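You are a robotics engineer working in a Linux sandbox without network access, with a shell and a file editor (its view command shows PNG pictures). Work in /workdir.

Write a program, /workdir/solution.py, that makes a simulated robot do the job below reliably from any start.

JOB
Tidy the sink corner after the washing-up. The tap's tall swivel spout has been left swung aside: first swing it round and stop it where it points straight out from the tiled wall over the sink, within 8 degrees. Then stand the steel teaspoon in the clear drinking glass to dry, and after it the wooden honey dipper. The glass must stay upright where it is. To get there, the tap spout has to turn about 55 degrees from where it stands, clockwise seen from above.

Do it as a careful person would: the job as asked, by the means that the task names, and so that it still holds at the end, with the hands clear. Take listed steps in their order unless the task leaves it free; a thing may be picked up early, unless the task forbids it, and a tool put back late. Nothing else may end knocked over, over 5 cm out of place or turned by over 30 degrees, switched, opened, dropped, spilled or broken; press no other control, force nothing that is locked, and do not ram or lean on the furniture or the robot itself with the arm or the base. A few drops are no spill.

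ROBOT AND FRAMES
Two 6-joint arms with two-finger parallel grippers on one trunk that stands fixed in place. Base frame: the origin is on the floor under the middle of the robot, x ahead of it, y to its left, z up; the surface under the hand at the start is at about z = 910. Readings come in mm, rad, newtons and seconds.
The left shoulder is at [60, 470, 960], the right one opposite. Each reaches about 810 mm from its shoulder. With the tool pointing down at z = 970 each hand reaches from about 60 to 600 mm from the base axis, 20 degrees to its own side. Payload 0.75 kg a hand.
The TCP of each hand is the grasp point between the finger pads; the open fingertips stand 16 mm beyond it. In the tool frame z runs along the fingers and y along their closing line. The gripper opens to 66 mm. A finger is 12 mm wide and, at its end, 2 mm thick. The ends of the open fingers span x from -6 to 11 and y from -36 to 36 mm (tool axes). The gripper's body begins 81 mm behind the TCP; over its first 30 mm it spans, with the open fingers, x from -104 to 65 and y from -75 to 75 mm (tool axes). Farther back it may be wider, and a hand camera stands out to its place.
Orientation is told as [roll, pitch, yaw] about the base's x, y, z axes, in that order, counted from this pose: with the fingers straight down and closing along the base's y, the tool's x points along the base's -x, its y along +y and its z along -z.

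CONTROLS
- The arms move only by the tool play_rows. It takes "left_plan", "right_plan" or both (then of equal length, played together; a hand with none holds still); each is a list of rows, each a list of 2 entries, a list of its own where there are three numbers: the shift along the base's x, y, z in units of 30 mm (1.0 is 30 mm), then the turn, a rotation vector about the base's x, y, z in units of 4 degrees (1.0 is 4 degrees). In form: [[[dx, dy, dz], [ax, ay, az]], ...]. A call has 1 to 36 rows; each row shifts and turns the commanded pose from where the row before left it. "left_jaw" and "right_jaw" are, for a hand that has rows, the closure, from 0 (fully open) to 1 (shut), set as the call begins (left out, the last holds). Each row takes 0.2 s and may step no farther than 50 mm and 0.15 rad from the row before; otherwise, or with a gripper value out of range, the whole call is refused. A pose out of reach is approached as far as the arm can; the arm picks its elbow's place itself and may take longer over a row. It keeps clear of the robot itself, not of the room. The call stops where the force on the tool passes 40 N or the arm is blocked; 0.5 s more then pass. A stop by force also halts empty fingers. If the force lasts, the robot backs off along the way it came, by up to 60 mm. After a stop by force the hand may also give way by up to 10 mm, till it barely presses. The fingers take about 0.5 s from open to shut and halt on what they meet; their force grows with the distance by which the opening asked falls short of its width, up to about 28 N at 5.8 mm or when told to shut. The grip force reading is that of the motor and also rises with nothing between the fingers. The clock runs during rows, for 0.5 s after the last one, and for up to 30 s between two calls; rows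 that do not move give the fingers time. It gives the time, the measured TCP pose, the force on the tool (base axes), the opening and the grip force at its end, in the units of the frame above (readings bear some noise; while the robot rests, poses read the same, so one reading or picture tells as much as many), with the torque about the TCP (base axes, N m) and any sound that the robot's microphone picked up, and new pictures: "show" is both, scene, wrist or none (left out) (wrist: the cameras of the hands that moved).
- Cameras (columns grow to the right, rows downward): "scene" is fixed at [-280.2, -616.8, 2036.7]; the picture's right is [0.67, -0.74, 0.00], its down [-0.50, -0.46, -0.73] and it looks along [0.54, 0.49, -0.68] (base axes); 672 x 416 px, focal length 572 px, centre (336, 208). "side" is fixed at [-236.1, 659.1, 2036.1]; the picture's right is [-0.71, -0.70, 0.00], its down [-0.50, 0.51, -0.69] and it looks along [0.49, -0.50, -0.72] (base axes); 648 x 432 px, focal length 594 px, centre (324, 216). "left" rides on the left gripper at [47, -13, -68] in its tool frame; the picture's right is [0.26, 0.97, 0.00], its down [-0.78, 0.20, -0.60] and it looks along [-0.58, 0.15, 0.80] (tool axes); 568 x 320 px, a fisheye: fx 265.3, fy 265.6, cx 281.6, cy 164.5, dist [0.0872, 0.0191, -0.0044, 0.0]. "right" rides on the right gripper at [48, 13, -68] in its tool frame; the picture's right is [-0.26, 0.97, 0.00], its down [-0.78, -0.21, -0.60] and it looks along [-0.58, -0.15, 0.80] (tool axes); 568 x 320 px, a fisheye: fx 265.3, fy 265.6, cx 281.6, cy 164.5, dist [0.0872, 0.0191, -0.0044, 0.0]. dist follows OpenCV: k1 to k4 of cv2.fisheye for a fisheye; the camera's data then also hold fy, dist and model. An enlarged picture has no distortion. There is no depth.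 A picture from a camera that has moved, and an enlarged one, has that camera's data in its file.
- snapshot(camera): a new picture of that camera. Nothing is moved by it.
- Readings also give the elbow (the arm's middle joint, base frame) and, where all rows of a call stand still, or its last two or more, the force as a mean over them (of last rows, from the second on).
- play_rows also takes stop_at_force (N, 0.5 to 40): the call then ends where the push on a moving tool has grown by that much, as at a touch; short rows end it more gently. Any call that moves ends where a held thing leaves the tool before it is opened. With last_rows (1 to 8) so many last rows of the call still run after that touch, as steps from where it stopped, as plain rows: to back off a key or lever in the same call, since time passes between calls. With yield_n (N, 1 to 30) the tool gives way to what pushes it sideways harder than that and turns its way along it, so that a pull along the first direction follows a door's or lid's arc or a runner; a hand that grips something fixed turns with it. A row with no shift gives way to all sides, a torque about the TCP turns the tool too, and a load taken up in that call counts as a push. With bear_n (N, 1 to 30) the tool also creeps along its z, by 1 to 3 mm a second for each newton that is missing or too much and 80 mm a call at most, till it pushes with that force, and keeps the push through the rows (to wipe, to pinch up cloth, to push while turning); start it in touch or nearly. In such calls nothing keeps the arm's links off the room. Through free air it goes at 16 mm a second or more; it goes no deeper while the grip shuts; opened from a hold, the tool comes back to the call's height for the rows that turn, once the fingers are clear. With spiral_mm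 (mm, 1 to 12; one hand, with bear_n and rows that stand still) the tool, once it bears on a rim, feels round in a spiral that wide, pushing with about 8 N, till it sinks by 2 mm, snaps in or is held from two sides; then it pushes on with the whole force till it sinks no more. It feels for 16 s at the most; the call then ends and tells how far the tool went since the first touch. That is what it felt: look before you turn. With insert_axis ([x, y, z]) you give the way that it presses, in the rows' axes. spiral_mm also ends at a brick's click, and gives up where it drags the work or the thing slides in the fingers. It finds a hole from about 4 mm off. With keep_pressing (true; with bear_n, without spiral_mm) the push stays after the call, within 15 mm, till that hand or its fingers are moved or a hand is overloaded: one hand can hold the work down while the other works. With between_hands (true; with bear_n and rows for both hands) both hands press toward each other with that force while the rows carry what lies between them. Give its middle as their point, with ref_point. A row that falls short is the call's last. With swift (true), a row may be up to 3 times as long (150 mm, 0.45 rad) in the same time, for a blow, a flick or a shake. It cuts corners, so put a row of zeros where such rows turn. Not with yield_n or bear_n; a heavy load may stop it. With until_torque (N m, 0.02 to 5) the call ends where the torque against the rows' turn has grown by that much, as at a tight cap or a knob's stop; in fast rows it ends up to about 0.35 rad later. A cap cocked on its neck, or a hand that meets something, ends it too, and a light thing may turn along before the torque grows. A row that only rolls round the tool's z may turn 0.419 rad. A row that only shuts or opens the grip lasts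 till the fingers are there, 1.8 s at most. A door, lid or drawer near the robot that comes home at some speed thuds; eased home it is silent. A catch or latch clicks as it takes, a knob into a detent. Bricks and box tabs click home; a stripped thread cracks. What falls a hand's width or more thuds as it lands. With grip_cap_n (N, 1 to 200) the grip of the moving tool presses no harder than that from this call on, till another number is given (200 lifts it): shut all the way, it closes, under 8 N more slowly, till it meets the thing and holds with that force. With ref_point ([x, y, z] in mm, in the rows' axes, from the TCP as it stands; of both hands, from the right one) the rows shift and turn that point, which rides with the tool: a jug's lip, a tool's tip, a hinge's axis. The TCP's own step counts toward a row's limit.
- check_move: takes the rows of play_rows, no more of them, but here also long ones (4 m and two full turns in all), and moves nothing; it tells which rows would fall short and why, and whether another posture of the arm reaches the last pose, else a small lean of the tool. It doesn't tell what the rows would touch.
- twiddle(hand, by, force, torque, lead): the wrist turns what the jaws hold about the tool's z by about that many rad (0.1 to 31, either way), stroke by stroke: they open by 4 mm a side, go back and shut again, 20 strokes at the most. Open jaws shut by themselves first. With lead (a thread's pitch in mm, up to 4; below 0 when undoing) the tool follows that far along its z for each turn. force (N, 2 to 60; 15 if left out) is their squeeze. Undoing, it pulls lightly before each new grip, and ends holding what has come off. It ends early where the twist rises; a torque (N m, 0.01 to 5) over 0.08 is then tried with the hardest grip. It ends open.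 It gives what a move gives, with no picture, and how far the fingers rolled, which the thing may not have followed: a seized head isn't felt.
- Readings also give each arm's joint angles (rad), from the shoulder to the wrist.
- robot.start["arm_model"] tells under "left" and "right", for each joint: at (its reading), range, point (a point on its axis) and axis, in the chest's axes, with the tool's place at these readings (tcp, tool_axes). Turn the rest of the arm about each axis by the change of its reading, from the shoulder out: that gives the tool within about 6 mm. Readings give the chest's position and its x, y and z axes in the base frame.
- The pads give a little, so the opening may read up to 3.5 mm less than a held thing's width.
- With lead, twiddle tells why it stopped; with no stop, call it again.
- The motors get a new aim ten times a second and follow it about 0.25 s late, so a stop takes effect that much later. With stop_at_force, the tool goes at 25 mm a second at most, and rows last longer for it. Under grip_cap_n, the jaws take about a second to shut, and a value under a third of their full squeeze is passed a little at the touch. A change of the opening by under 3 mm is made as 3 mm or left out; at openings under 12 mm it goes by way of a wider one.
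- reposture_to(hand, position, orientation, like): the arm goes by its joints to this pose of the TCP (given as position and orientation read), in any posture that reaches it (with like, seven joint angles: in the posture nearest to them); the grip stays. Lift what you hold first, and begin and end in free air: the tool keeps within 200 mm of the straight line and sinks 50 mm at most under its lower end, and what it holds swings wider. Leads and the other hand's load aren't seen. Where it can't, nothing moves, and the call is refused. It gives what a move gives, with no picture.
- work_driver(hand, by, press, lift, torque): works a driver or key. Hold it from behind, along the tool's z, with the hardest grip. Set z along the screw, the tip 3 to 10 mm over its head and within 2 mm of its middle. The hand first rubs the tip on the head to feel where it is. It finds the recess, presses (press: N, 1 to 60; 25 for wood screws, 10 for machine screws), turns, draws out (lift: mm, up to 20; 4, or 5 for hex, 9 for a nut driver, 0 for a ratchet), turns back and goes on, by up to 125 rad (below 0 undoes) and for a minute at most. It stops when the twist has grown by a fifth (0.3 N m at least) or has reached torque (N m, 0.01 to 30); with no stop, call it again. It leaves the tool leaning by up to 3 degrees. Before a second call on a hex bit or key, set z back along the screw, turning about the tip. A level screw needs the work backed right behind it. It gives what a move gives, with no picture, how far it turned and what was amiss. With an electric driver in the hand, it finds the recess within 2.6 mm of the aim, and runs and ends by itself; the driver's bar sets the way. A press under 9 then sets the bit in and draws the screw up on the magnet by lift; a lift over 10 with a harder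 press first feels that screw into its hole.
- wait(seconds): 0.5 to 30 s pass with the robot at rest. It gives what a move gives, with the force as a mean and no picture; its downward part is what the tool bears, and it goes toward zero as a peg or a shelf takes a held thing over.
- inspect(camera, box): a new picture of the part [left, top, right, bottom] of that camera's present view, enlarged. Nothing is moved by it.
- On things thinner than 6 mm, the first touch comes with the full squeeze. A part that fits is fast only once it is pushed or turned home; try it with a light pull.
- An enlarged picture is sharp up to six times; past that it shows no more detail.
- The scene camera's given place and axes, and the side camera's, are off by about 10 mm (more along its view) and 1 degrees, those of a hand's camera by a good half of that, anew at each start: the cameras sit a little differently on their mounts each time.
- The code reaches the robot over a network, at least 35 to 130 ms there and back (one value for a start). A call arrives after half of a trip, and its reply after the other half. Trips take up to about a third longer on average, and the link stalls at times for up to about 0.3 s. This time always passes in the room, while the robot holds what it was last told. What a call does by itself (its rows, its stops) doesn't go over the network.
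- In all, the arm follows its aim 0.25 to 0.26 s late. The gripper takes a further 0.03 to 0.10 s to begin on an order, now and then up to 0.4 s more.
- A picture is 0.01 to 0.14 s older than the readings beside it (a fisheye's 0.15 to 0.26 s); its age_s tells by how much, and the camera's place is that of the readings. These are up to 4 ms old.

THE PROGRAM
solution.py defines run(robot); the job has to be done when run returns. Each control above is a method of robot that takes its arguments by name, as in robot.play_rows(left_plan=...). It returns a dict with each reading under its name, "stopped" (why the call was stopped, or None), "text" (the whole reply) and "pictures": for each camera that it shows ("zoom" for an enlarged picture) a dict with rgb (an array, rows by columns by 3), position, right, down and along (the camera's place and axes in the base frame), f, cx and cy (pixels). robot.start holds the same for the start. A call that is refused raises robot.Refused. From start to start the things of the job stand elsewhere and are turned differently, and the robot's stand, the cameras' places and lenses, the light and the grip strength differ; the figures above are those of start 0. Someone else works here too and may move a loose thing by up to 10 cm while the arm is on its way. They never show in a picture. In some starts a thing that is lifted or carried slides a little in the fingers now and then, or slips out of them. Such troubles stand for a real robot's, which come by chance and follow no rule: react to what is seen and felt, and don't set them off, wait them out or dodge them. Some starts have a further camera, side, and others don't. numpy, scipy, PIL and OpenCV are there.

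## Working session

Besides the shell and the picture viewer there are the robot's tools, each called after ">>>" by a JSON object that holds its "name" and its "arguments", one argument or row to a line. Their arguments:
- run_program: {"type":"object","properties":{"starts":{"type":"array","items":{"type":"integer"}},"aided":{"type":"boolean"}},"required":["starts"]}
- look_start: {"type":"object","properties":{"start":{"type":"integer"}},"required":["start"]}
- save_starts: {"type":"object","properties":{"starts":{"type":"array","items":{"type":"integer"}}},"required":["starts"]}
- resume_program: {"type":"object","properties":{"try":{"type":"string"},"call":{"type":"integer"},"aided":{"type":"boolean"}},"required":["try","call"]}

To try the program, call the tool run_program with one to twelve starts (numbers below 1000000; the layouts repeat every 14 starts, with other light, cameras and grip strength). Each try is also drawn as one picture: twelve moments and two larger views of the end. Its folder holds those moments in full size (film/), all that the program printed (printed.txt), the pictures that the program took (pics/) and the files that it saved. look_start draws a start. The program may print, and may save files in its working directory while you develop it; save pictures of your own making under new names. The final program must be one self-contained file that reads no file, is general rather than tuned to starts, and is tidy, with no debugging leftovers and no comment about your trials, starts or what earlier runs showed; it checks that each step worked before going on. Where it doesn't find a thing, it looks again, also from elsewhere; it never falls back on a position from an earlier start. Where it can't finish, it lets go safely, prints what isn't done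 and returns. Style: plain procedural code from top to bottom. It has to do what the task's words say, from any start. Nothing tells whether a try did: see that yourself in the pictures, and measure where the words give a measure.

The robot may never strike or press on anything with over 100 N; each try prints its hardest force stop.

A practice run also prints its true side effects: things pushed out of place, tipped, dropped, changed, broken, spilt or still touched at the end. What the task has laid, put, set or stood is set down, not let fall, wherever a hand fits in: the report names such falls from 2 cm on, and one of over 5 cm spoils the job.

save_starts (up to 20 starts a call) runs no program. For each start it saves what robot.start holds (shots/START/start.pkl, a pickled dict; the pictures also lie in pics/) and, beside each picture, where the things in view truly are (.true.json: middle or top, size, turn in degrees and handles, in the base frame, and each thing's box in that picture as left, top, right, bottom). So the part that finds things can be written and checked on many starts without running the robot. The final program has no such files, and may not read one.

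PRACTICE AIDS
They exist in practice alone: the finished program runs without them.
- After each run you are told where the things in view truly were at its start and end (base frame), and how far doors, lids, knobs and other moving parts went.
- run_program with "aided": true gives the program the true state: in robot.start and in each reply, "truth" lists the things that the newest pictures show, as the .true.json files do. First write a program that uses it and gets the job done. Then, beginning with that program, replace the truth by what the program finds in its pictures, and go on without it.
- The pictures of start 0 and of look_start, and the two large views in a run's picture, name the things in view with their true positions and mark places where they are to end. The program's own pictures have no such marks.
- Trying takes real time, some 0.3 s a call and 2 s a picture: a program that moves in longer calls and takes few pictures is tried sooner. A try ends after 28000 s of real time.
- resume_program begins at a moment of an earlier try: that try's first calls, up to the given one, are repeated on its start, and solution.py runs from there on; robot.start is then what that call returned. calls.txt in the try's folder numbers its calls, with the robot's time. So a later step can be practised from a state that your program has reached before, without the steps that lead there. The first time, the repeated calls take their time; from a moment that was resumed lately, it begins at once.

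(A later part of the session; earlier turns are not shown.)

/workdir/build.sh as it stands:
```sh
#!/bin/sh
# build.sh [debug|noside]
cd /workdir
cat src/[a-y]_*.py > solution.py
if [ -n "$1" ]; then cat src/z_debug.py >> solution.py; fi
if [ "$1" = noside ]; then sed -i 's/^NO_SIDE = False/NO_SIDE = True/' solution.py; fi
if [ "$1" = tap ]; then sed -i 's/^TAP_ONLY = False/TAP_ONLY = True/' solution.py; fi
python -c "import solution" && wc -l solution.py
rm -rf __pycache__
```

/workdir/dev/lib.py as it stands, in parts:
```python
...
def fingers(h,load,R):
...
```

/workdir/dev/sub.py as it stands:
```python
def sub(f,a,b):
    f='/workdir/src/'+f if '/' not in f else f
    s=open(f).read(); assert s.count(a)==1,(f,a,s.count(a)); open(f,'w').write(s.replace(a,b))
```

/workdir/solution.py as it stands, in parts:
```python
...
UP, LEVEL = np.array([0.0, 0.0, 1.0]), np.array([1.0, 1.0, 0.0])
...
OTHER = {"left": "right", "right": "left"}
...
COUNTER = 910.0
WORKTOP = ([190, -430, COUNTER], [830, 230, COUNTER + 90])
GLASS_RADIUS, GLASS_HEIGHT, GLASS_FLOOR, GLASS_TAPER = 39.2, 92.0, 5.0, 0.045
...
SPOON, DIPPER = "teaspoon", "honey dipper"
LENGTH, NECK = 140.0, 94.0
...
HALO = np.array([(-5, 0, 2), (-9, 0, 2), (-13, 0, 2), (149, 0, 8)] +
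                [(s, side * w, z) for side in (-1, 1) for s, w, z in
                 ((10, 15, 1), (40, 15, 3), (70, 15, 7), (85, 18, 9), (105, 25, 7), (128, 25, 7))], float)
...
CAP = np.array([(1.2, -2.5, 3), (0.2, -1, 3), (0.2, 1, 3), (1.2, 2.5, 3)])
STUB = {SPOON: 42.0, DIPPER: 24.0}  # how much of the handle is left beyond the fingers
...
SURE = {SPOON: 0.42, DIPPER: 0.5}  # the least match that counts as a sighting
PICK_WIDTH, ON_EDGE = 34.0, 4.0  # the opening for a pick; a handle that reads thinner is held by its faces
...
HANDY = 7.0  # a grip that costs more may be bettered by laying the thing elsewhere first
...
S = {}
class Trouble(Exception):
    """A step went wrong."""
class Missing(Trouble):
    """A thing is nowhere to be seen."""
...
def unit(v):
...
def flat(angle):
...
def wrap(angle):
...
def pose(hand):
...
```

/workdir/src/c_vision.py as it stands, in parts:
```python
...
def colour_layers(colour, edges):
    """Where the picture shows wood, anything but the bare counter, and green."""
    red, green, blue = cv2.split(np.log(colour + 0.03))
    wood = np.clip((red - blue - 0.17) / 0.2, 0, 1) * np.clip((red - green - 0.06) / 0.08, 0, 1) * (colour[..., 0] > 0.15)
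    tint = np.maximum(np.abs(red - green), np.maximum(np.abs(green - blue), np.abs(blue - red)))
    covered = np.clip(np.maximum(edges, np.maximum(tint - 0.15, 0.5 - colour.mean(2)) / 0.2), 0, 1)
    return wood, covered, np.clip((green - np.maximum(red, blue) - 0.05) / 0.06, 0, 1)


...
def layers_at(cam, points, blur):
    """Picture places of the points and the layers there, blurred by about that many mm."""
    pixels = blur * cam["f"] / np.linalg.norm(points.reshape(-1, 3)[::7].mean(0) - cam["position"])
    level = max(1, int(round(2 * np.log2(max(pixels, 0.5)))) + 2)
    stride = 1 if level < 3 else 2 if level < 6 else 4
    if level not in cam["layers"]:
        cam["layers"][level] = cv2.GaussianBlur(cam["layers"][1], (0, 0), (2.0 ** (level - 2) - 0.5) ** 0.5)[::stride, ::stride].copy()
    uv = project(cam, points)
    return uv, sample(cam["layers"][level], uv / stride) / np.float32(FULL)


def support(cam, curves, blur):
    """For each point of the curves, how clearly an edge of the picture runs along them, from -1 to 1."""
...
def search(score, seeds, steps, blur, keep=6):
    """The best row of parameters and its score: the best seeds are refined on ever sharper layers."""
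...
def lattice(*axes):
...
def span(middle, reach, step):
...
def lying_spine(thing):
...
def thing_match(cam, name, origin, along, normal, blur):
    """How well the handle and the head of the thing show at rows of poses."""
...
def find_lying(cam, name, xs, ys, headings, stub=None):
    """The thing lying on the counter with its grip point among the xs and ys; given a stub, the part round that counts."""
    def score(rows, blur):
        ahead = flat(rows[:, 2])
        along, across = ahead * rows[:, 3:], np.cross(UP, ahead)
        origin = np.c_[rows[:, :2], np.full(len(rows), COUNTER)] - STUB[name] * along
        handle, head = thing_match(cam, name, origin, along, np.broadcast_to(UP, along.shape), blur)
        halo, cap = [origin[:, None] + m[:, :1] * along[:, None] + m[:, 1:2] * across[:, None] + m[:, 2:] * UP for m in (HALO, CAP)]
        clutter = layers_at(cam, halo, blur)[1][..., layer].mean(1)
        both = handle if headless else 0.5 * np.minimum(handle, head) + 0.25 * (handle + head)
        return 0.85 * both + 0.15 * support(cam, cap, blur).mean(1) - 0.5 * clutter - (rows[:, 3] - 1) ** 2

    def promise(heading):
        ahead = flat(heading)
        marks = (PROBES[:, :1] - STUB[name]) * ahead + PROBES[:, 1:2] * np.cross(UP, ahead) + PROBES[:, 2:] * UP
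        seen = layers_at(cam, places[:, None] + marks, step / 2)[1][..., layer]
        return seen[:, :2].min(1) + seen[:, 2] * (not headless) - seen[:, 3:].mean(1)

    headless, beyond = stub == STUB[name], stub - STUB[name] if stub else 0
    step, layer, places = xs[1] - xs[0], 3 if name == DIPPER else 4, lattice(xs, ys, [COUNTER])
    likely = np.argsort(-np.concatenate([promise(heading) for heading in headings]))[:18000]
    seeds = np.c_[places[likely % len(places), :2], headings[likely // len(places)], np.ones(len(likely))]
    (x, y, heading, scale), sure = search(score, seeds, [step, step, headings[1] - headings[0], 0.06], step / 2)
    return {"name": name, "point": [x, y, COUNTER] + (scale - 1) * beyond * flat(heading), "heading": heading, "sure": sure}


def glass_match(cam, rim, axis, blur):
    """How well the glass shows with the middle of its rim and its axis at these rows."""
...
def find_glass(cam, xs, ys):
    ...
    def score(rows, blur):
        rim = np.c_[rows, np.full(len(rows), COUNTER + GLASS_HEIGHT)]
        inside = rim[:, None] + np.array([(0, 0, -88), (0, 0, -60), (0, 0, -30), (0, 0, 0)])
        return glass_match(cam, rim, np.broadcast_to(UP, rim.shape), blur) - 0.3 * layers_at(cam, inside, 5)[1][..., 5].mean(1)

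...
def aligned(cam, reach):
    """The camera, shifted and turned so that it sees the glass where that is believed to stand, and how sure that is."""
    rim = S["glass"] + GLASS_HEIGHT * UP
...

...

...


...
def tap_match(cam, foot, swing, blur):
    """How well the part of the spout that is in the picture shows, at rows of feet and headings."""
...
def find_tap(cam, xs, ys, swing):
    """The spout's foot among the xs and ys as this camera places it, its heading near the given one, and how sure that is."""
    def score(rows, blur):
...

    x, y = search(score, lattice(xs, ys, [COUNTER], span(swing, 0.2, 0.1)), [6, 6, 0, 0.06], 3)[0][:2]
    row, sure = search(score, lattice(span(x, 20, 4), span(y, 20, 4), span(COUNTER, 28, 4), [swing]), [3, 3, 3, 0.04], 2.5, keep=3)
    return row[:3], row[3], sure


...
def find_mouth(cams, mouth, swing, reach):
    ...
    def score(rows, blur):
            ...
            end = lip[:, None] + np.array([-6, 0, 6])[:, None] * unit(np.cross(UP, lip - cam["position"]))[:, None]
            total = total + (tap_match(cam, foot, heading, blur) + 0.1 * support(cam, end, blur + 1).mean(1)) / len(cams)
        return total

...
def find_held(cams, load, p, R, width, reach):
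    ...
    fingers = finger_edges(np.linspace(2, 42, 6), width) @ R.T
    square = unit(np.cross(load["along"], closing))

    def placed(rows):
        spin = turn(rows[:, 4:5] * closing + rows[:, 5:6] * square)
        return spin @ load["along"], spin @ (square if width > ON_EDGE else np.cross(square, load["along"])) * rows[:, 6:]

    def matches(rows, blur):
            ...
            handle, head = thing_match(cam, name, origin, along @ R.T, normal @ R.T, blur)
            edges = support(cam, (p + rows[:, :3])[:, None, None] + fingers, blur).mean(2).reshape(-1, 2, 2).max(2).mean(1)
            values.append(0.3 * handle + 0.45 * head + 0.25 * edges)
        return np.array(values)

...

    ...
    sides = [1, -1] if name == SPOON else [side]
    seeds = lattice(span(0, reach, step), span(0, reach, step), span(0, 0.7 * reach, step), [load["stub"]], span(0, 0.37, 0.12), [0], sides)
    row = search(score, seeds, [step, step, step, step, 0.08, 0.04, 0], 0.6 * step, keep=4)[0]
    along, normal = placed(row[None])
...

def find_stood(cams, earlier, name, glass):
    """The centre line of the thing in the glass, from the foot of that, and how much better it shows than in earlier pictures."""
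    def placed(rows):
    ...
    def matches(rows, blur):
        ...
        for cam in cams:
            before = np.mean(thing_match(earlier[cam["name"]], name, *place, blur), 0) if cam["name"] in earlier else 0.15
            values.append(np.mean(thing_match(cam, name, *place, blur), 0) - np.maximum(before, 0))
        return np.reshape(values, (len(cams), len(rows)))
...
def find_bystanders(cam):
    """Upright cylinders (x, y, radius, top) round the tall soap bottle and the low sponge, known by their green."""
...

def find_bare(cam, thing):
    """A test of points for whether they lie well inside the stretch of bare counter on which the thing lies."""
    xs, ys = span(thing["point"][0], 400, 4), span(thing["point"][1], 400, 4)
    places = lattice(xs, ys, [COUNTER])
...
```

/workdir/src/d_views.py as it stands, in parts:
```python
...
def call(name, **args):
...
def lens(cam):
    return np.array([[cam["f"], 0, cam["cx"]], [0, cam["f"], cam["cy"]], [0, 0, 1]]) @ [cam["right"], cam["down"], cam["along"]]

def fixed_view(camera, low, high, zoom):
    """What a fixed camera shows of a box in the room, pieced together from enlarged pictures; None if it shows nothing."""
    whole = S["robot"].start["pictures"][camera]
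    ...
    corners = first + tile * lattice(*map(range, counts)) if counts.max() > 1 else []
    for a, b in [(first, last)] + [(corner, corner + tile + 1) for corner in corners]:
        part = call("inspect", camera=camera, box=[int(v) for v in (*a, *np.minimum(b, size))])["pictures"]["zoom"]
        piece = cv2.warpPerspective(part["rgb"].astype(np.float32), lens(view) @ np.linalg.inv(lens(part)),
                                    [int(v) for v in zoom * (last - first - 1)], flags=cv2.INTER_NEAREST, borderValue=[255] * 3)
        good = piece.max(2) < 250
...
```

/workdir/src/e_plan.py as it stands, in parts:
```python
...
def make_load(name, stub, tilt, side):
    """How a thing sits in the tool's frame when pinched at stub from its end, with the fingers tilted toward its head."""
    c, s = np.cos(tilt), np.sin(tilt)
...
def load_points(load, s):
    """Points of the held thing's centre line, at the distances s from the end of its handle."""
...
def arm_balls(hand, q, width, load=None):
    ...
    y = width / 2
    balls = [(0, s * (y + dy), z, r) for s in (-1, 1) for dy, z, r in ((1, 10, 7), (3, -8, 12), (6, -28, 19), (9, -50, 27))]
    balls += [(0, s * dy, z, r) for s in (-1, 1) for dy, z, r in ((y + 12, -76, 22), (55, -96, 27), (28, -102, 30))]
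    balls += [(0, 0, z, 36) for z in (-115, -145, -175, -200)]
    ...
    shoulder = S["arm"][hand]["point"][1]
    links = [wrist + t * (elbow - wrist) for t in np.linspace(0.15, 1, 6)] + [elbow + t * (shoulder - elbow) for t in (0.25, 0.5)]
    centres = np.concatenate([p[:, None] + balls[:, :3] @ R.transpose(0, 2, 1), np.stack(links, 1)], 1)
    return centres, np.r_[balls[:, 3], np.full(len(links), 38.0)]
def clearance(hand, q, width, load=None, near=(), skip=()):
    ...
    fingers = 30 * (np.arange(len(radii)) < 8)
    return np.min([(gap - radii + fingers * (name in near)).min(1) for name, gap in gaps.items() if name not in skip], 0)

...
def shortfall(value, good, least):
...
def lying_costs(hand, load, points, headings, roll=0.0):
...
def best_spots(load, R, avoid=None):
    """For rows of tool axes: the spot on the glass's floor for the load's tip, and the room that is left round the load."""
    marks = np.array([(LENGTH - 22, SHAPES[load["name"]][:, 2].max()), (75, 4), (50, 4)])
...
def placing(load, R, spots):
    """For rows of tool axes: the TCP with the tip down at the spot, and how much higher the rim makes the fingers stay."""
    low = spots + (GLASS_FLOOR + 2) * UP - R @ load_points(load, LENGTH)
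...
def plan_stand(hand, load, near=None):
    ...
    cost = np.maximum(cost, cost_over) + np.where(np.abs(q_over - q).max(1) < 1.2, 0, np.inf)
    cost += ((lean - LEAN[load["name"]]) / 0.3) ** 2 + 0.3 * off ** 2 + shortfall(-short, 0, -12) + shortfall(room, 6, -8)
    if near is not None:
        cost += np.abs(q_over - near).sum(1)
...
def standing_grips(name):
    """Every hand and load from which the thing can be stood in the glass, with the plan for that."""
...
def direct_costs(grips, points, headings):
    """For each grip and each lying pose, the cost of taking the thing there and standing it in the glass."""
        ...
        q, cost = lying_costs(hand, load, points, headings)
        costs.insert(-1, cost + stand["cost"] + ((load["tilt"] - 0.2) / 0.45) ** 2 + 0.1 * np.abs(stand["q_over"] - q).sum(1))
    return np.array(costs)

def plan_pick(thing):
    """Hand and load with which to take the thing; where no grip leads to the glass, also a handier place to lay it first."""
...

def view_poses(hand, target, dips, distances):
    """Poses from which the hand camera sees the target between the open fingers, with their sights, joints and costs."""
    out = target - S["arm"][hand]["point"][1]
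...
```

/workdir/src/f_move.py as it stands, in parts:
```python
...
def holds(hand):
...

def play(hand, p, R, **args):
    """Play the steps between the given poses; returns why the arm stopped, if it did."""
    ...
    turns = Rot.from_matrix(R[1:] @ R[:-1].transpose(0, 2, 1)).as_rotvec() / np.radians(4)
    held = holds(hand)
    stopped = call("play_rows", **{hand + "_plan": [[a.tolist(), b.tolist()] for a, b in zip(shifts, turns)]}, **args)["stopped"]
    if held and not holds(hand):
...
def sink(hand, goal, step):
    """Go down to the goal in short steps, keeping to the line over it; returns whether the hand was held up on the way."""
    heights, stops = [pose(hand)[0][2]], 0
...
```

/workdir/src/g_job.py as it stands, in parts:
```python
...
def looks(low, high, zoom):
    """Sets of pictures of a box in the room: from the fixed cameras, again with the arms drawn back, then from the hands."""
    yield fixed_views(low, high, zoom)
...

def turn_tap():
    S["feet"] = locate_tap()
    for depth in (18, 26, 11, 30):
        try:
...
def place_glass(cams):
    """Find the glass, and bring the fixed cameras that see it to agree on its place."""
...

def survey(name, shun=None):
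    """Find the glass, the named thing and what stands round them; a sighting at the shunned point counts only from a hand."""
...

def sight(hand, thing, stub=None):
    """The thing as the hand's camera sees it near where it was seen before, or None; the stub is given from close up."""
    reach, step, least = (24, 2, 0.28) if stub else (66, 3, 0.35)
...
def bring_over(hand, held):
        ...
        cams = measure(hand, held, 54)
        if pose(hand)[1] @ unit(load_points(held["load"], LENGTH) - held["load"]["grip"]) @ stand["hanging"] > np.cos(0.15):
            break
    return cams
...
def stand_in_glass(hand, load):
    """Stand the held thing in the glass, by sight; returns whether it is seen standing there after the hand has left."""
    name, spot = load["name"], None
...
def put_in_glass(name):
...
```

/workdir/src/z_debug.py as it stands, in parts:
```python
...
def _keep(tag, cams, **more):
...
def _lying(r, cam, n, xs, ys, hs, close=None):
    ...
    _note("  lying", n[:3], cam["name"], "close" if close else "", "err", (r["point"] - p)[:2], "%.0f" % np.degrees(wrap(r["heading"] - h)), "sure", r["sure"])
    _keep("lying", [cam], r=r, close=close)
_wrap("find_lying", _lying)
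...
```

```bash
cd /workdir && cp solution.py /tmp/before_tidy.py && python - <<'EOF'
exec(open('dev/sub.py').read())
v='c_vision.py'
sub(v,'''    wood = np.clip((red - blue - 0.17) / 0.2, 0, 1) * np.clip((red - green - 0.06) / 0.08, 0, 1) * (colour[..., 0] > 0.15)
''','''    wood = np.clip((red - blue - 0.17) / 0.2, 0, 1) * np.clip((red - green - 0.06) / 0.08, 0, 1)
    wood *= colour[..., 0] > 0.15
''')
sub(v,'''        cam["layers"][level] = cv2.GaussianBlur(cam["layers"][1], (0, 0), (2.0 ** (level - 2) - 0.5) ** 0.5)[::stride, ::stride].copy()
''','''        blurred = cv2.GaussianBlur(cam["layers"][1], (0, 0), (2.0 ** (level - 2) - 0.5) ** 0.5)
        cam["layers"][level] = blurred[::stride, ::stride].copy()
''')
sub(v,'''"""The thing lying on the counter with its grip point among the xs and ys; given a stub, the part round that counts."""''',
'''"""The thing on the counter with its grip point among the xs and ys; given a stub, the part round that counts."""''')
sub(v,'''        halo, cap = [origin[:, None] + m[:, :1] * along[:, None] + m[:, 1:2] * across[:, None] + m[:, 2:] * UP for m in (HALO, CAP)]
''','''        axes = np.stack([along, across, np.broadcast_to(UP, along.shape)], 1)
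        halo, cap = origin[:, None] + HALO @ axes, origin[:, None] + CAP @ axes
''')
sub(v,'''    return {"name": name, "point": [x, y, COUNTER] + (scale - 1) * beyond * flat(heading), "heading": heading, "sure": sure}''',
'''    point = [x, y, COUNTER] + (scale - 1) * beyond * flat(heading)
    return {"name": name, "point": point, "heading": heading, "sure": sure, "cam": cam}''')
sub(v,'''        return glass_match(cam, rim, np.broadcast_to(UP, rim.shape), blur) - 0.3 * layers_at(cam, inside, 5)[1][..., 5].mean(1)''',
'''        green = layers_at(cam, inside, 5)[1][..., 5].mean(1)
        return glass_match(cam, rim, np.broadcast_to(UP, rim.shape), blur) - 0.3 * green''')
sub(v,'so that it sees the glass where that is believed to stand, and','so that it sees the glass where that is held to be, and')
sub(v,'''"""The spout's foot among the xs and ys as this camera places it, its heading near the given one, and how sure that is."""''',
'''"""The spout's foot among the xs and ys, its heading near the given one, and how sure that is."""''')
sub(v,'''    row, sure = search(score, lattice(span(x, 20, 4), span(y, 20, 4), span(COUNTER, 28, 4), [swing]), [3, 3, 3, 0.04], 2.5, keep=3)''',
'''    seeds = lattice(span(x, 20, 4), span(y, 20, 4), span(COUNTER, 28, 4), [swing])
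    row, sure = search(score, seeds, [3, 3, 3, 0.04], 2.5, keep=3)''')
sub(v,'''            total = total + (tap_match(cam, foot, heading, blur) + 0.1 * support(cam, end, blur + 1).mean(1)) / len(cams)''',
'''            total += (tap_match(cam, foot, heading, blur) + 0.1 * support(cam, end, blur + 1).mean(1)) / len(cams)''')
sub(v,'''    square = unit(np.cross(load["along"], closing))
''','''    square = unit(np.cross(load["along"], closing))
    face = square if width > ON_EDGE else np.cross(square, load["along"])
''')
sub(v,'''spin @ (square if width > ON_EDGE else np.cross(square, load["along"])) * rows[:, 6:]''','''spin @ face * rows[:, 6:]''')
sub(v,'''            edges = support(cam, (p + rows[:, :3])[:, None, None] + fingers, blur).mean(2).reshape(-1, 2, 2).max(2).mean(1)
            values.append(0.3 * handle + 0.45 * head + 0.25 * edges)''','''            edges = support(cam, (p + rows[:, :3])[:, None, None] + fingers, blur).mean(2)
            values.append(0.3 * handle + 0.45 * head + 0.25 * edges.reshape(-1, 2, 2).max(2).mean(1))''')
sub(v,'''span(0, 0.7 * reach, step), [load["stub"]], span(0, 0.37, 0.12), [0], sides)''','''span(0, 0.7 * reach, step),
                    [load["stub"]], span(0, 0.37, 0.12), [0], sides)''')
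sub(v,'''"""The centre line of the thing in the glass, from the foot of that, and how much better it shows than in earlier pictures."""''',
'''"""The thing's centre line in the glass, from the foot of that, and how much better it shows than earlier."""''')
sub(v,'''            before = np.mean(thing_match(earlier[cam["name"]], name, *place, blur), 0) if cam["name"] in earlier else 0.15
''','''            old = earlier.get(cam["name"])
            before = np.mean(thing_match(old, name, *place, blur), 0) if old else 0.15
''')
d='d_views.py'
sub(d,'''    return np.array([[cam["f"], 0, cam["cx"]], [0, cam["f"], cam["cy"]], [0, 0, 1]]) @ [cam["right"], cam["down"], cam["along"]]''',
'''    optics = np.array([[cam["f"], 0, cam["cx"]], [0, cam["f"], cam["cy"]], [0, 0, 1]])
    return optics @ [cam["right"], cam["down"], cam["along"]]''')
sub(d,'''"""What a fixed camera shows of a box in the room, pieced together from enlarged pictures; None if it shows nothing."""''',
'''"""What a fixed camera shows of a box in the room, pieced together from enlarged pictures, or None."""''')
sub(d,'''    for a, b in [(first, last)]''','''    extent = [int(v) for v in zoom * (last - first - 1)]
    for a, b in [(first, last)]''')
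sub(d,'''[int(v) for v in zoom * (last - first - 1)], flags''','''extent, flags''')
e='e_plan.py'
sub(e,'''"""How a thing sits in the tool's frame when pinched at stub from its end, with the fingers tilted toward its head."""''',
'''"""How a thing sits in the tool when pinched at stub from its end, with the fingers tilted toward its head."""''')
sub(e,'''    balls = [(0, s * (y + dy), z, r) for s in (-1, 1) for dy, z, r in ((1, 10, 7), (3, -8, 12), (6, -28, 19), (9, -50, 27))]
''','''    finger = (1, 10, 7), (3, -8, 12), (6, -28, 19), (9, -50, 27)
    balls = [(0, s * (y + dy), z, r) for s in (-1, 1) for dy, z, r in finger]
''')
sub(e,'''for t in np.linspace(0.15, 1, 6)] + [elbow + t * (shoulder - elbow) for t in (0.25, 0.5)]''','''for t in np.linspace(0.15, 1, 6)]
    links += [elbow + t * (shoulder - elbow) for t in (0.25, 0.5)]''')
sub(e,'''    return np.min([(gap - radii + fingers * (name in near)).min(1) for name, gap in gaps.items() if name not in skip], 0)''',
'''    return np.min([(gaps[name] - radii + fingers * (name in near)).min(1) for name in gaps if name not in skip], 0)''')
sub(e,'''"""For rows of tool axes: the spot on the glass's floor for the load's tip, and the room that is left round the load."""''',
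'''"""For rows of tool axes: the spot on the glass's floor for the load's tip, and the room left round the load."""''')
sub(e,'''"""For rows of tool axes: the TCP with the tip down at the spot, and how much higher the rim makes the fingers stay."""''',
'''"""For rows of tool axes: the TCP with the tip down at the spot, and how much higher the rim keeps the fingers."""''')
sub(e,''' + 0.3 * off ** 2 + shortfall(-short, 0, -12)''',''' + 0.3 * off ** 2
    cost += shortfall(-short, 0, -12)''')
sub(e,'''        costs.insert(-1, cost + stand["cost"] + ((load["tilt"] - 0.2) / 0.45) ** 2 + 0.1 * np.abs(stand["q_over"] - q).sum(1))''',
'''        cost += stand["cost"] + ((load["tilt"] - 0.2) / 0.45) ** 2 + 0.1 * np.abs(stand["q_over"] - q).sum(1)
        costs.insert(-1, cost)''')
s=open('src/e_plan.py').read()
a=s.index('def plan_pick'); b=s.index('def view_poses')
s=s[:a]+'''def handier_places(thing, grips):
    """Bare places near the thing from which a grip leads to the glass: points, headings and their costs, best first."""
    x, y, _ = thing["point"]
    places = lattice(span(x, 240, 30), span(y, 240, 30), [COUNTER], span(0, 3, np.pi / 8))
    marks = np.linspace(0, LENGTH, 6) - STUB[thing["name"]]
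    line = places[:, None, :3] + marks[:, None] * flat(places[:, 3])[:, None]
    room = np.minimum(find_bare(thing)(line), np.linalg.norm(line - S["glass"], axis=-1) - GLASS_RADIUS - 10).min(1)
    points, headings, room = places[room > 22, :3], places[room > 22, 3], room[room > 22]
    if not len(points):
        return points, headings, room
    cost = direct_costs(grips, points, headings).min(0) + shortfall(room, 50, 22) + HANDY / 2
    cost += np.linalg.norm(points - thing["point"], axis=1) / 200 + 0.3 * np.abs(wrap(headings - thing["heading"]))
    few = np.argsort(cost)[:150]
    return points[few], headings[few], cost[few]


def plan_pick(thing):
    """Hand and load with which to take the thing; where no grip leads to the glass, also a place to lay it first."""
    name, here = thing["name"], (thing["point"][None], np.array([thing["heading"]]))
    grips = standing_grips(name)
    costs = direct_costs(grips, *here)[:, 0]
    best = {"cost": costs.min(), "roll": 0.0, "lay": None}
    if np.isfinite(best["cost"]):
        best["hand"], best["load"] = grips[costs.argmin()][:2]
    if best["cost"] < HANDY:
        return best

    points, headings, onward = handier_places(thing, grips)
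    pinches = lattice([STUB[name], 72, 86], span(0, 0.9, 0.175), [-1, 1], span(0, 0.6, 0.2))
    for hand in OTHER:
        for stub, tilt, side, roll in pinches:
            load = make_load(name, stub, tilt, side)
            q, cost = lying_costs(hand, load, *here, roll)
            cost = cost[0] + (tilt / 0.6) ** 2 + (roll / 0.22) ** 2 + 0.5 * (stub != 72)
            if cost + onward.min(initial=np.inf) < best["cost"]:
                q_lay, total = lying_costs(hand, load, points, headings)
                total += cost + onward + 0.1 * np.abs(q_lay - q).sum(1)
                k = total.argmin()
                if total[k] < best["cost"]:
                    best = {"cost": total[k], "hand": hand, "load": load, "roll": roll, "lay": (points[k], headings[k])}
    if not np.isfinite(best["cost"]):
        raise Trouble("no hand can take the " + name)
    return best


'''+s[b:]
open('src/e_plan.py','w').write(s)
sub(e,'''"""Poses from which the hand camera sees the target between the open fingers, with their sights, joints and costs."""''',
'''"""Poses from which the hand camera sees the target between the open fingers, with sights, joints and costs."""''')
sub(v,'def find_bare(cam, thing):','def find_bare(thing):')
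sub(v,'''    xs, ys = span(thing["point"][0], 400, 4), span(thing["point"][1], 400, 4)''','''    cam, xs, ys = thing["cam"], span(thing["point"][0], 400, 4), span(thing["point"][1], 400, 4)''')
sub(v,'''"""A test of points for whether they lie well inside the stretch of bare counter on which the thing lies."""''','''"""A function that tells how far points lie inside the stretch of bare counter on which the thing lies."""''')
m='f_move.py'
sub(m,'''def play(hand, p, R, **args):''','''def play(hand, p, R):''')
sub(m,'''    held = holds(hand)
    stopped = call("play_rows", **{hand + "_plan": [[a.tolist(), b.tolist()] for a, b in zip(shifts, turns)]}, **args)["stopped"]''',
'''    held = holds(hand)
    stopped = call("play_rows", **{hand + "_plan": np.stack([shifts, turns], 1).tolist()})["stopped"]''')
sub(m,'< 16\n','< 12\n')
sub(m,'''"""Go down to the goal in short steps, keeping to the line over it; returns whether the hand was held up on the way."""''',
'''"""Go down to the goal in short steps, keeping to the line over it; returns whether the hand was held up."""''')
g='g_job.py'
sub(g,'''"""Sets of pictures of a box in the room: from the fixed cameras, again with the arms drawn back, then from the hands."""''',
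'''"""Sets of pictures of a box: from the fixed cameras, again with the arms drawn back, then from the hands."""''')
s=open('src/g_job.py').read()
a=s.index('def survey'); b=s.index('def sight')
s=s[:a]+'''def place_thing(cams, name, shun):
    """The surest sighting of the thing on the counter, or None; at the shunned point the fixed cameras do not count."""
    fits = [find_lying(cam, name, span(490, 290, 5), span(-100, 320, 5), span(0, np.pi, 0.1)) for cam in cams]
    if shun is not None:
        fits = [fit for fit in fits if fit["cam"]["name"] in OTHER or np.linalg.norm(fit["point"] - shun) > 15]
    thing = max((fit for fit in fits if fit["sure"] > SURE[name]), key=lambda fit: fit["sure"], default=None)
    if thing:
        S["posts"][name] = [(x, y, 14, COUNTER + 24) for x, y, _ in lying_spine(thing)[::3]]
    return thing


def survey(name, shun):
    """Find the glass, the named thing and what stands round them."""
    glass = thing = None
    for cams in looks(*WORKTOP, 3):
        if glass and cams[0]["name"] in OTHER:
            moved, sure = aligned(cams[0], 76)
            cams = [moved] if sure > 0.48 else cams
        glass = glass or place_glass(cams)
        bystanders = max((find_bystanders(cam) for cam in cams), key=len, default=[])
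        if len(bystanders) > len(S["posts"].get("bystanders", [])) - 3:
            S["posts"]["bystanders"] = bystanders
        thing = place_thing(cams, name, shun) or thing
        if name == SPOON:
            place_thing(cams, DIPPER, None)
        if glass and thing:
            return thing
    raise Missing("the %s was not found" % (name if glass else "glass"))


'''+s[b:]
open('src/g_job.py','w').write(s)
sub(g,'''"""The thing as the hand's camera sees it near where it was seen before, or None; the stub is given from close up."""''',
'''"""The thing as the hand's camera sees it near where it was seen before, or None; close up, give the stub."""''')
sub(g,'''        if pose(hand)[1] @ unit(load_points(held["load"], LENGTH) - held["load"]["grip"]) @ stand["hanging"] > np.cos(0.15):
''','''        hanging = pose(hand)[1] @ unit(load_points(held["load"], LENGTH) - held["load"]["grip"])
        if hanging @ stand["hanging"] > np.cos(0.15):
''')
sub(g,'''returns whether it is seen standing there after the hand has left."""''','''returns whether it is seen there after the hand has left."""''')
sub('z_debug.py','''_keep("lying", [cam], r=r, close=close)''','''_keep("lying", [cam], r={k: v for k, v in r.items() if k != "cam"}, close=close)''')
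EOF
./build.sh; awk 'length>120 {print FILENAME":"FNR": "$0}' src/[a-y]*.py; sed -n '/^def put_in_glass/,$p' src/g_job.py
```

```text
1370 solution.py
def put_in_glass(name):
    doubted = shun = None
    leeway, let_go = 35, False
    for _ in range(10):
        try:
            thing = survey(name, shun)
            if doubted and np.linalg.norm(thing["point"] - doubted[0]) < 8:
                if doubted[1] is None:
                    shun = doubted[0]
                else:
                    leeway = 50
                    for drift in S["drift"].values():
                        drift += doubted[1] - doubted[0]
                thing = survey(name, shun)
            park()
            doubted, plan = None, plan_pick(thing)
            hand, load = plan["hand"], plan["load"]
            seen = look_over(thing, plan)
            if (seen is None or np.linalg.norm(seen["point"] - thing["point"]) > leeway
                    or leeway == 35 and not can_take(seen, plan)):
                doubted = thing["point"], seen and seen["point"]
                raise Trouble("the %s is not where it was seen" % name)
            take(seen, plan)
            if plan["lay"]:
                lay_down(hand, load, *lying_poses(load, *plan["lay"]))
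            elif stand_in_glass(hand, load):
                return park()
            else:
                let_go = True
        except Missing:
            if not let_go:
                raise
            print("The %s left the hand at the glass and lies nowhere else." % name)
            return park()
        except Trouble as trouble:
            print("Trying again:", trouble)
            if isinstance(trouble, Slipped):
                let_go = any(np.linalg.norm((pose(hand)[0] - S["glass"]) * LEVEL) < 70 for hand in OTHER)
        recover()
    raise Trouble("too many tries with the " + name)


def run(robot):
    setup(robot)
    steps = ["swing the spout straight out", "stand the teaspoon in the glass", "stand the honey dipper in the glass"]
    try:
        turn_tap()
        steps.pop(0)
        for name in (SPOON, DIPPER):
            put_in_glass(name)
            steps.pop(0)
        print("Done.")
    except (Trouble, robot.Refused) as trouble:
        print("Gave up:", trouble)
        try:
            recover()
        except (Trouble, robot.Refused) as trouble:
            print("The hands could not be cleared:", trouble)
        print("Not done:", "; ".join(steps))
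```

```bash
cd /workdir && python - <<'EOF'
exec(open('dev/sub.py').read())
g='g_job.py'
sub(g,'''def put_in_glass(name):
''','''def put_in_glass(name):
    """Find the thing, take it and stand it in the glass, beginning anew after any trouble.

    If the hand does not find it where the fixed cameras saw it, it has either been moved, and then shows elsewhere,
    or those cameras are off: they are then corrected by what the hand saw, or their sighting is shunned.
    """
''')
sub(g,'''def turn_tap():
''','''def turn_tap():
    """Lead the spout round until it is seen to stay straight out with the hand gone."""
''')
EOF
./build.sh debug
```

```text
1490 solution.py
```

>>> {"name": "run_program", "arguments": {
  "starts": [35,36,40,41,42,43],
  "aided": true
}}

```text
start 35: the program ran to its end; ended at 623 s after 636 calls; force stops 0; side effects: none; picture: runs/017_start35/film.png
truly, at the start (base frame, mm): tap spout middle [733.0, 281.0, 1182.0], turned to 55.0 degrees (shut 0.0, open 60.0); teaspoon middle [402.0, -160.0, 917.0], turned 145.0 degrees; tumbler middle [414.0, -29.0, 956.0], turned -38.0 degrees; honey dipper middle [593.0, -228.0, 922.0], turned -174.0 degrees; tea towel middle [488.0, -373.0, 913.0], its own corners [[313.0, -271.0, 911.0], [316.0, -276.0, 913.0], [322.0, -274.0, 914.0], [327.0, -274.0, 916.0]], 27% lying open
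truly, at the end (base frame, mm): tap spout middle [700.0, 352.0, 1182.0], turned to -5.4 degrees (shut 0.0, open 60.0); teaspoon middle [426.0, -26.0, 977.0], turned -171.0 degrees; tumbler middle [414.0, -29.0, 956.0], turned -38.0 degrees; honey dipper middle [440.0, -29.0, 988.0], turned -155.0 degrees; tea towel middle [488.0, -373.0, 913.0], its own corners [[313.0, -271.0, 911.0], [316.0, -276.0, 913.0], [322.0, -274.0, 914.0], [327.0, -274.0, 916.0]], 27% lying open
truly, parts that move: tap spout turns from 0 (shut) to 60 (open) degrees: 55 at the start, -13.9 to 55 on the way, -5.4 at the end; tap lever turns from 0 (shut) to 40 (open) degrees: 0 at the start, 0 to 0 on the way, 0 at the end; washing-up liquid pump slides from 0 (shut) to 13 (open) mm: -0 at the start, -0 to -0 on the way, -0 at the end; mini oven timer dial turns from 0 (shut) to 270 (open) degrees: 0 at the start, 0 to 0 on the way, 0 at the end; sink unit cupboard door turns from 0 (shut) to 94 (open) degrees: 0 at the start, 0 to 0 on the way, 0 at the end
Trying again: the right hand lost what it held
Trying again: the honey dipper is not where it was seen
Trying again: the fingers missed the honey dipper
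Done.

start 36: the program ran to its end; ended at 155 s after 117 calls; force stops 0; side effects: teaspoon is still touched; picture: runs/017_start36/film.png
truly, at the start (base frame, mm): tap spout middle [733.0, 231.0, 1182.0], turned to 55.0 degrees (shut 0.0, open 60.0); teaspoon middle [294.0, -25.0, 917.0], turned 6.0 degrees; tumbler middle [455.0, -24.0, 956.0], turned 44.0 degrees; honey dipper middle [399.0, -233.0, 922.0], turned 50.0 degrees; mini oven temperature dial middle [411.0, 733.0, 1102.0], turned to 0.0 degrees (shut 0.0, open 270.0); tea towel middle [488.0, -423.0, 913.0], its own corners [[313.0, -321.0, 911.0], [316.0, -326.0, 913.0], [322.0, -324.0, 914.0], [327.0, -324.0, 916.0]], 27% lying open; mini oven timer dial middle [411.0, 733.0, 1004.0], turned to 0.0 degrees (shut 0.0, open 270.0)
truly, at the end (base frame, mm): tap spout middle [700.0, 295.0, 1182.0], turned to 0.1 degrees (shut 0.0, open 60.0); teaspoon middle [166.0, -49.0, 841.0], turned 180.0 degrees; tumbler middle [455.0, -24.0, 956.0], turned 44.0 degrees; honey dipper middle [399.0, -233.0, 922.0], turned 50.0 degrees; mini oven temperature dial middle [411.0, 733.0, 1102.0], turned to 0.0 degrees (shut 0.0, open 270.0); tea towel middle [488.0, -423.0, 913.0], its own corners [[313.0, -321.0, 911.0], [316.0, -326.0, 913.0], [322.0, -324.0, 914.0], [327.0, -324.0, 916.0]], 27% lying open; mini oven timer dial middle [411.0, 733.0, 1004.0], turned to 0.0 degrees (shut 0.0, open 270.0)
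truly, parts that move: tap spout turns from 0 (shut) to 60 (open) degrees: 55 at the start, 0.1 to 55 on the way, 0.1 at the end; mini oven temperature dial turns from 0 (shut) to 270 (open) degrees: 0 at the start, 0 to 0 on the way, 0 at the end; mini oven timer dial turns from 0 (shut) to 270 (open) degrees: 0 at the start, 0 to 0 on the way, 0 at the end; tap lever turns from 0 (shut) to 40 (open) degrees: 0 at the start, 0 to 0 on the way, 0 at the end; washing-up liquid pump slides from 0 (shut) to 13 (open) mm: -0 at the start, -0 to -0 on the way, -0 at the end
Trying again: the right hand lost what it held
Gave up: the teaspoon was not found
Not done: stand the teaspoon in the glass; stand the honey dipper in the glass

start 40: the program ran to its end; ended at 327 s after 326 calls; force stops 0; side effects: honey dipper leans, it doesn't stand upright; picture: runs/017_start40/film.png
truly, at the start (base frame, mm): tap spout middle [733.0, 281.0, 1182.0], turned to 55.0 degrees (shut 0.0, open 60.0); teaspoon middle [362.0, -90.0, 917.0], turned -177.0 degrees; tumbler middle [507.0, 24.0, 956.0], turned 116.0 degrees; honey dipper middle [548.0, -193.0, 922.0], turned 38.0 degrees; tea towel middle [488.0, -373.0, 913.0], its own corners [[313.0, -271.0, 911.0], [316.0, -276.0, 913.0], [322.0, -274.0, 914.0], [327.0, -274.0, 916.0]], 27% lying open; mini oven temperature dial middle [411.0, 784.0, 1102.0], turned to 0.0 degrees (shut 0.0, open 270.0); mini oven timer dial middle [411.0, 784.0, 1004.0], turned to 0.0 degrees (shut 0.0, open 270.0)
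truly, at the end (base frame, mm): tap spout middle [700.0, 346.0, 1182.0], turned to -1.1 degrees (shut 0.0, open 60.0); teaspoon middle [513.0, 16.0, 978.0], turned -170.0 degrees; tumbler middle [499.0, 19.0, 956.0], turned 117.0 degrees; honey dipper middle [485.0, 9.0, 977.0], turned 52.0 degrees; tea towel middle [488.0, -373.0, 913.0], its own corners [[313.0, -271.0, 911.0], [316.0, -276.0, 913.0], [322.0, -274.0, 914.0], [327.0, -274.0, 916.0]], 27% lying open; mini oven temperature dial middle [411.0, 784.0, 1102.0], turned to 0.0 degrees (shut 0.0, open 270.0); mini oven timer dial middle [411.0, 784.0, 1004.0], turned to 0.0 degrees (shut 0.0, open 270.0)
truly, parts that move: tap spout turns from 0 (shut) to 60 (open) degrees: 55 at the start, -4.2 to 55 on the way, -1.1 at the end; mini oven temperature dial turns from 0 (shut) to 270 (open) degrees: 0 at the start, 0 to 0 on the way, 0 at the end; mini oven timer dial turns from 0 (shut) to 270 (open) degrees: 0 at the start, 0 to 0 on the way, 0 at the end; tap lever turns from 0 (shut) to 40 (open) degrees: 0 at the start, 0 to 0 on the way, 0 at the end; washing-up liquid pump slides from 0 (shut) to 13 (open) mm: -0 at the start, -0 to -0 on the way, -0 at the end
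Done.

start 41: the program ran to its end; ended at 409 s after 406 calls; force stops 0; side effects: none; picture: runs/017_start41/film.png
truly, at the start (base frame, mm): tap spout middle [733.0, 331.0, 1182.0], turned to 55.0 degrees (shut 0.0, open 60.0); teaspoon middle [292.0, -1.0, 917.0], turned -129.0 degrees; tumbler middle [586.0, 61.0, 956.0], turned -44.0 degrees; honey dipper middle [508.0, -103.0, 922.0], turned 108.0 degrees; tea towel middle [488.0, -323.0, 913.0], its own corners [[313.0, -221.0, 911.0], [316.0, -226.0, 913.0], [322.0, -224.0, 914.0], [327.0, -224.0, 916.0]], 27% lying open; mini oven temperature dial middle [411.0, 833.0, 1102.0], turned to 0.0 degrees (shut 0.0, open 270.0); mini oven timer dial middle [411.0, 833.0, 1004.0], turned to 0.0 degrees (shut 0.0, open 270.0)
truly, at the end (base frame, mm): tap spout middle [700.0, 396.0, 1182.0], turned to -0.7 degrees (shut 0.0, open 60.0); teaspoon middle [598.0, 53.0, 978.0], turned 122.0 degrees; tumbler middle [586.0, 61.0, 956.0], turned -44.0 degrees; honey dipper middle [559.0, 44.0, 988.0], turned 37.0 degrees; tea towel middle [488.0, -323.0, 913.0], its own corners [[313.0, -221.0, 911.0], [316.0, -226.0, 913.0], [322.0, -224.0, 914.0], [327.0, -224.0, 916.0]], 27% lying open; mini oven temperature dial middle [411.0, 833.0, 1102.0], turned to 0.0 degrees (shut 0.0, open 270.0); mini oven timer dial middle [411.0, 833.0, 1004.0], turned to 0.0 degrees (shut 0.0, open 270.0)
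truly, parts that move: tap spout turns from 0 (shut) to 60 (open) degrees: 55 at the start, -0.7 to 55 on the way, -0.7 at the end; mini oven temperature dial turns from 0 (shut) to 270 (open) degrees: 0 at the start, 0 to 0 on the way, 0 at the end; mini oven timer dial turns from 0 (shut) to 270 (open) degrees: 0 at the start, 0 to 0 on the way, 0 at the end; tap lever turns from 0 (shut) to 40 (open) degrees: 0 at the start, 0 to 0 on the way, 0 at the end; washing-up liquid pump slides from 0 (shut) to 13 (open) mm: -0 at the start, -0 to -0 on the way, -0 at the end
Trying again: the teaspoon is not under the fingers
Done.

start 42: the program ran to its end; ended at 329 s after 332 calls; force stops 0; side effects: none; picture: runs/017_start42/film.png
truly, at the start (base frame, mm): tap spout middle [733.0, 231.0, 1182.0], turned to 55.0 degrees (shut 0.0, open 60.0); teaspoon middle [283.0, -112.0, 917.0], turned -109.0 degrees; tumbler middle [438.0, -77.0, 956.0], turned -24.0 degrees; honey dipper middle [435.0, -266.0, 922.0], turned -173.0 degrees; mini oven temperature dial middle [411.0, 733.0, 1102.0], turned to 0.0 degrees (shut 0.0, open 270.0); tea towel middle [488.0, -423.0, 913.0], its own corners [[313.0, -321.0, 911.0], [316.0, -326.0, 913.0], [322.0, -324.0, 914.0], [327.0, -324.0, 916.0]], 27% lying open; mini oven timer dial middle [411.0, 733.0, 1004.0], turned to 0.0 degrees (shut 0.0, open 270.0)
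truly, at the end (base frame, mm): tap spout middle [700.0, 301.0, 1182.0], turned to -4.4 degrees (shut 0.0, open 60.0); teaspoon middle [443.0, -65.0, 978.0], turned -105.0 degrees; tumbler middle [438.0, -77.0, 956.0], turned -24.0 degrees; honey dipper middle [430.0, -53.0, 982.0], turned -117.0 degrees; mini oven temperature dial middle [411.0, 733.0, 1102.0], turned to 0.0 degrees (shut 0.0, open 270.0); tea towel middle [488.0, -423.0, 913.0], its own corners [[313.0, -321.0, 911.0], [316.0, -326.0, 913.0], [322.0, -324.0, 914.0], [327.0, -324.0, 916.0]], 27% lying open; mini oven timer dial middle [411.0, 733.0, 1004.0], turned to 0.0 degrees (shut 0.0, open 270.0)
truly, parts that move: tap spout turns from 0 (shut) to 60 (open) degrees: 55 at the start, -4.4 to 55 on the way, -4.4 at the end; mini oven temperature dial turns from 0 (shut) to 270 (open) degrees: 0 at the start, 0 to 0 on the way, 0 at the end; mini oven timer dial turns from 0 (shut) to 270 (open) degrees: 0 at the start, 0 to 0 on the way, 0 at the end; tap lever turns from 0 (shut) to 40 (open) degrees: 0 at the start, 0 to 0 on the way, 0 at the end; washing-up liquid pump slides from 0 (shut) to 13 (open) mm: -0 at the start, -0 to -0 on the way, -0 at the end
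Trying again: the teaspoon is not under the fingers
Done.

start 43: the program ran to its end; ended at 277 s after 268 calls; force stops 0; side effects: none; picture: runs/017_start43/film.png
truly, at the start (base frame, mm): tap spout middle [733.0, 281.0, 1182.0], turned to 55.0 degrees (shut 0.0, open 60.0); teaspoon middle [264.0, 28.0, 917.0], turned -81.0 degrees; tumbler middle [358.0, 22.0, 956.0], turned 50.0 degrees; honey dipper middle [368.0, -120.0, 922.0], turned -158.0 degrees; tea towel middle [488.0, -373.0, 913.0], its own corners [[313.0, -271.0, 911.0], [316.0, -276.0, 913.0], [322.0, -274.0, 914.0], [327.0, -274.0, 916.0]], 27% lying open; mini oven temperature dial middle [411.0, 784.0, 1102.0], turned to 0.0 degrees (shut 0.0, open 270.0); mini oven timer dial middle [411.0, 784.0, 1004.0], turned to 0.0 degrees (shut 0.0, open 270.0)
truly, at the end (base frame, mm): tap spout middle [700.0, 343.0, 1182.0], turned to 1.8 degrees (shut 0.0, open 60.0); teaspoon middle [361.0, 10.0, 977.0], turned 96.0 degrees; tumbler middle [358.0, 22.0, 956.0], turned 50.0 degrees; honey dipper middle [357.0, 36.0, 981.0], turned -121.0 degrees; tea towel middle [488.0, -373.0, 913.0], its own corners [[313.0, -271.0, 911.0], [316.0, -276.0, 913.0], [322.0, -274.0, 914.0], [327.0, -274.0, 916.0]], 27% lying open; mini oven temperature dial middle [411.0, 784.0, 1102.0], turned to 0.0 degrees (shut 0.0, open 270.0); mini oven timer dial middle [411.0, 784.0, 1004.0], turned to 0.0 degrees (shut 0.0, open 270.0)
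truly, parts that move: tap spout turns from 0 (shut) to 60 (open) degrees: 55 at the start, -5 to 55 on the way, 1.8 at the end; mini oven temperature dial turns from 0 (shut) to 270 (open) degrees: 0 at the start, 0 to 0 on the way, 0 at the end; mini oven timer dial turns from 0 (shut) to 270 (open) degrees: 0 at the start, 0 to 0 on the way, 0 at the end; tap lever turns from 0 (shut) to 40 (open) degrees: 0 at the start, 0 to 0 on the way, 0 at the end; washing-up liquid pump slides from 0 (shut) to 13 (open) mm: -0 at the start, -0 to -0 on the way, -0 at the end
Done.
```

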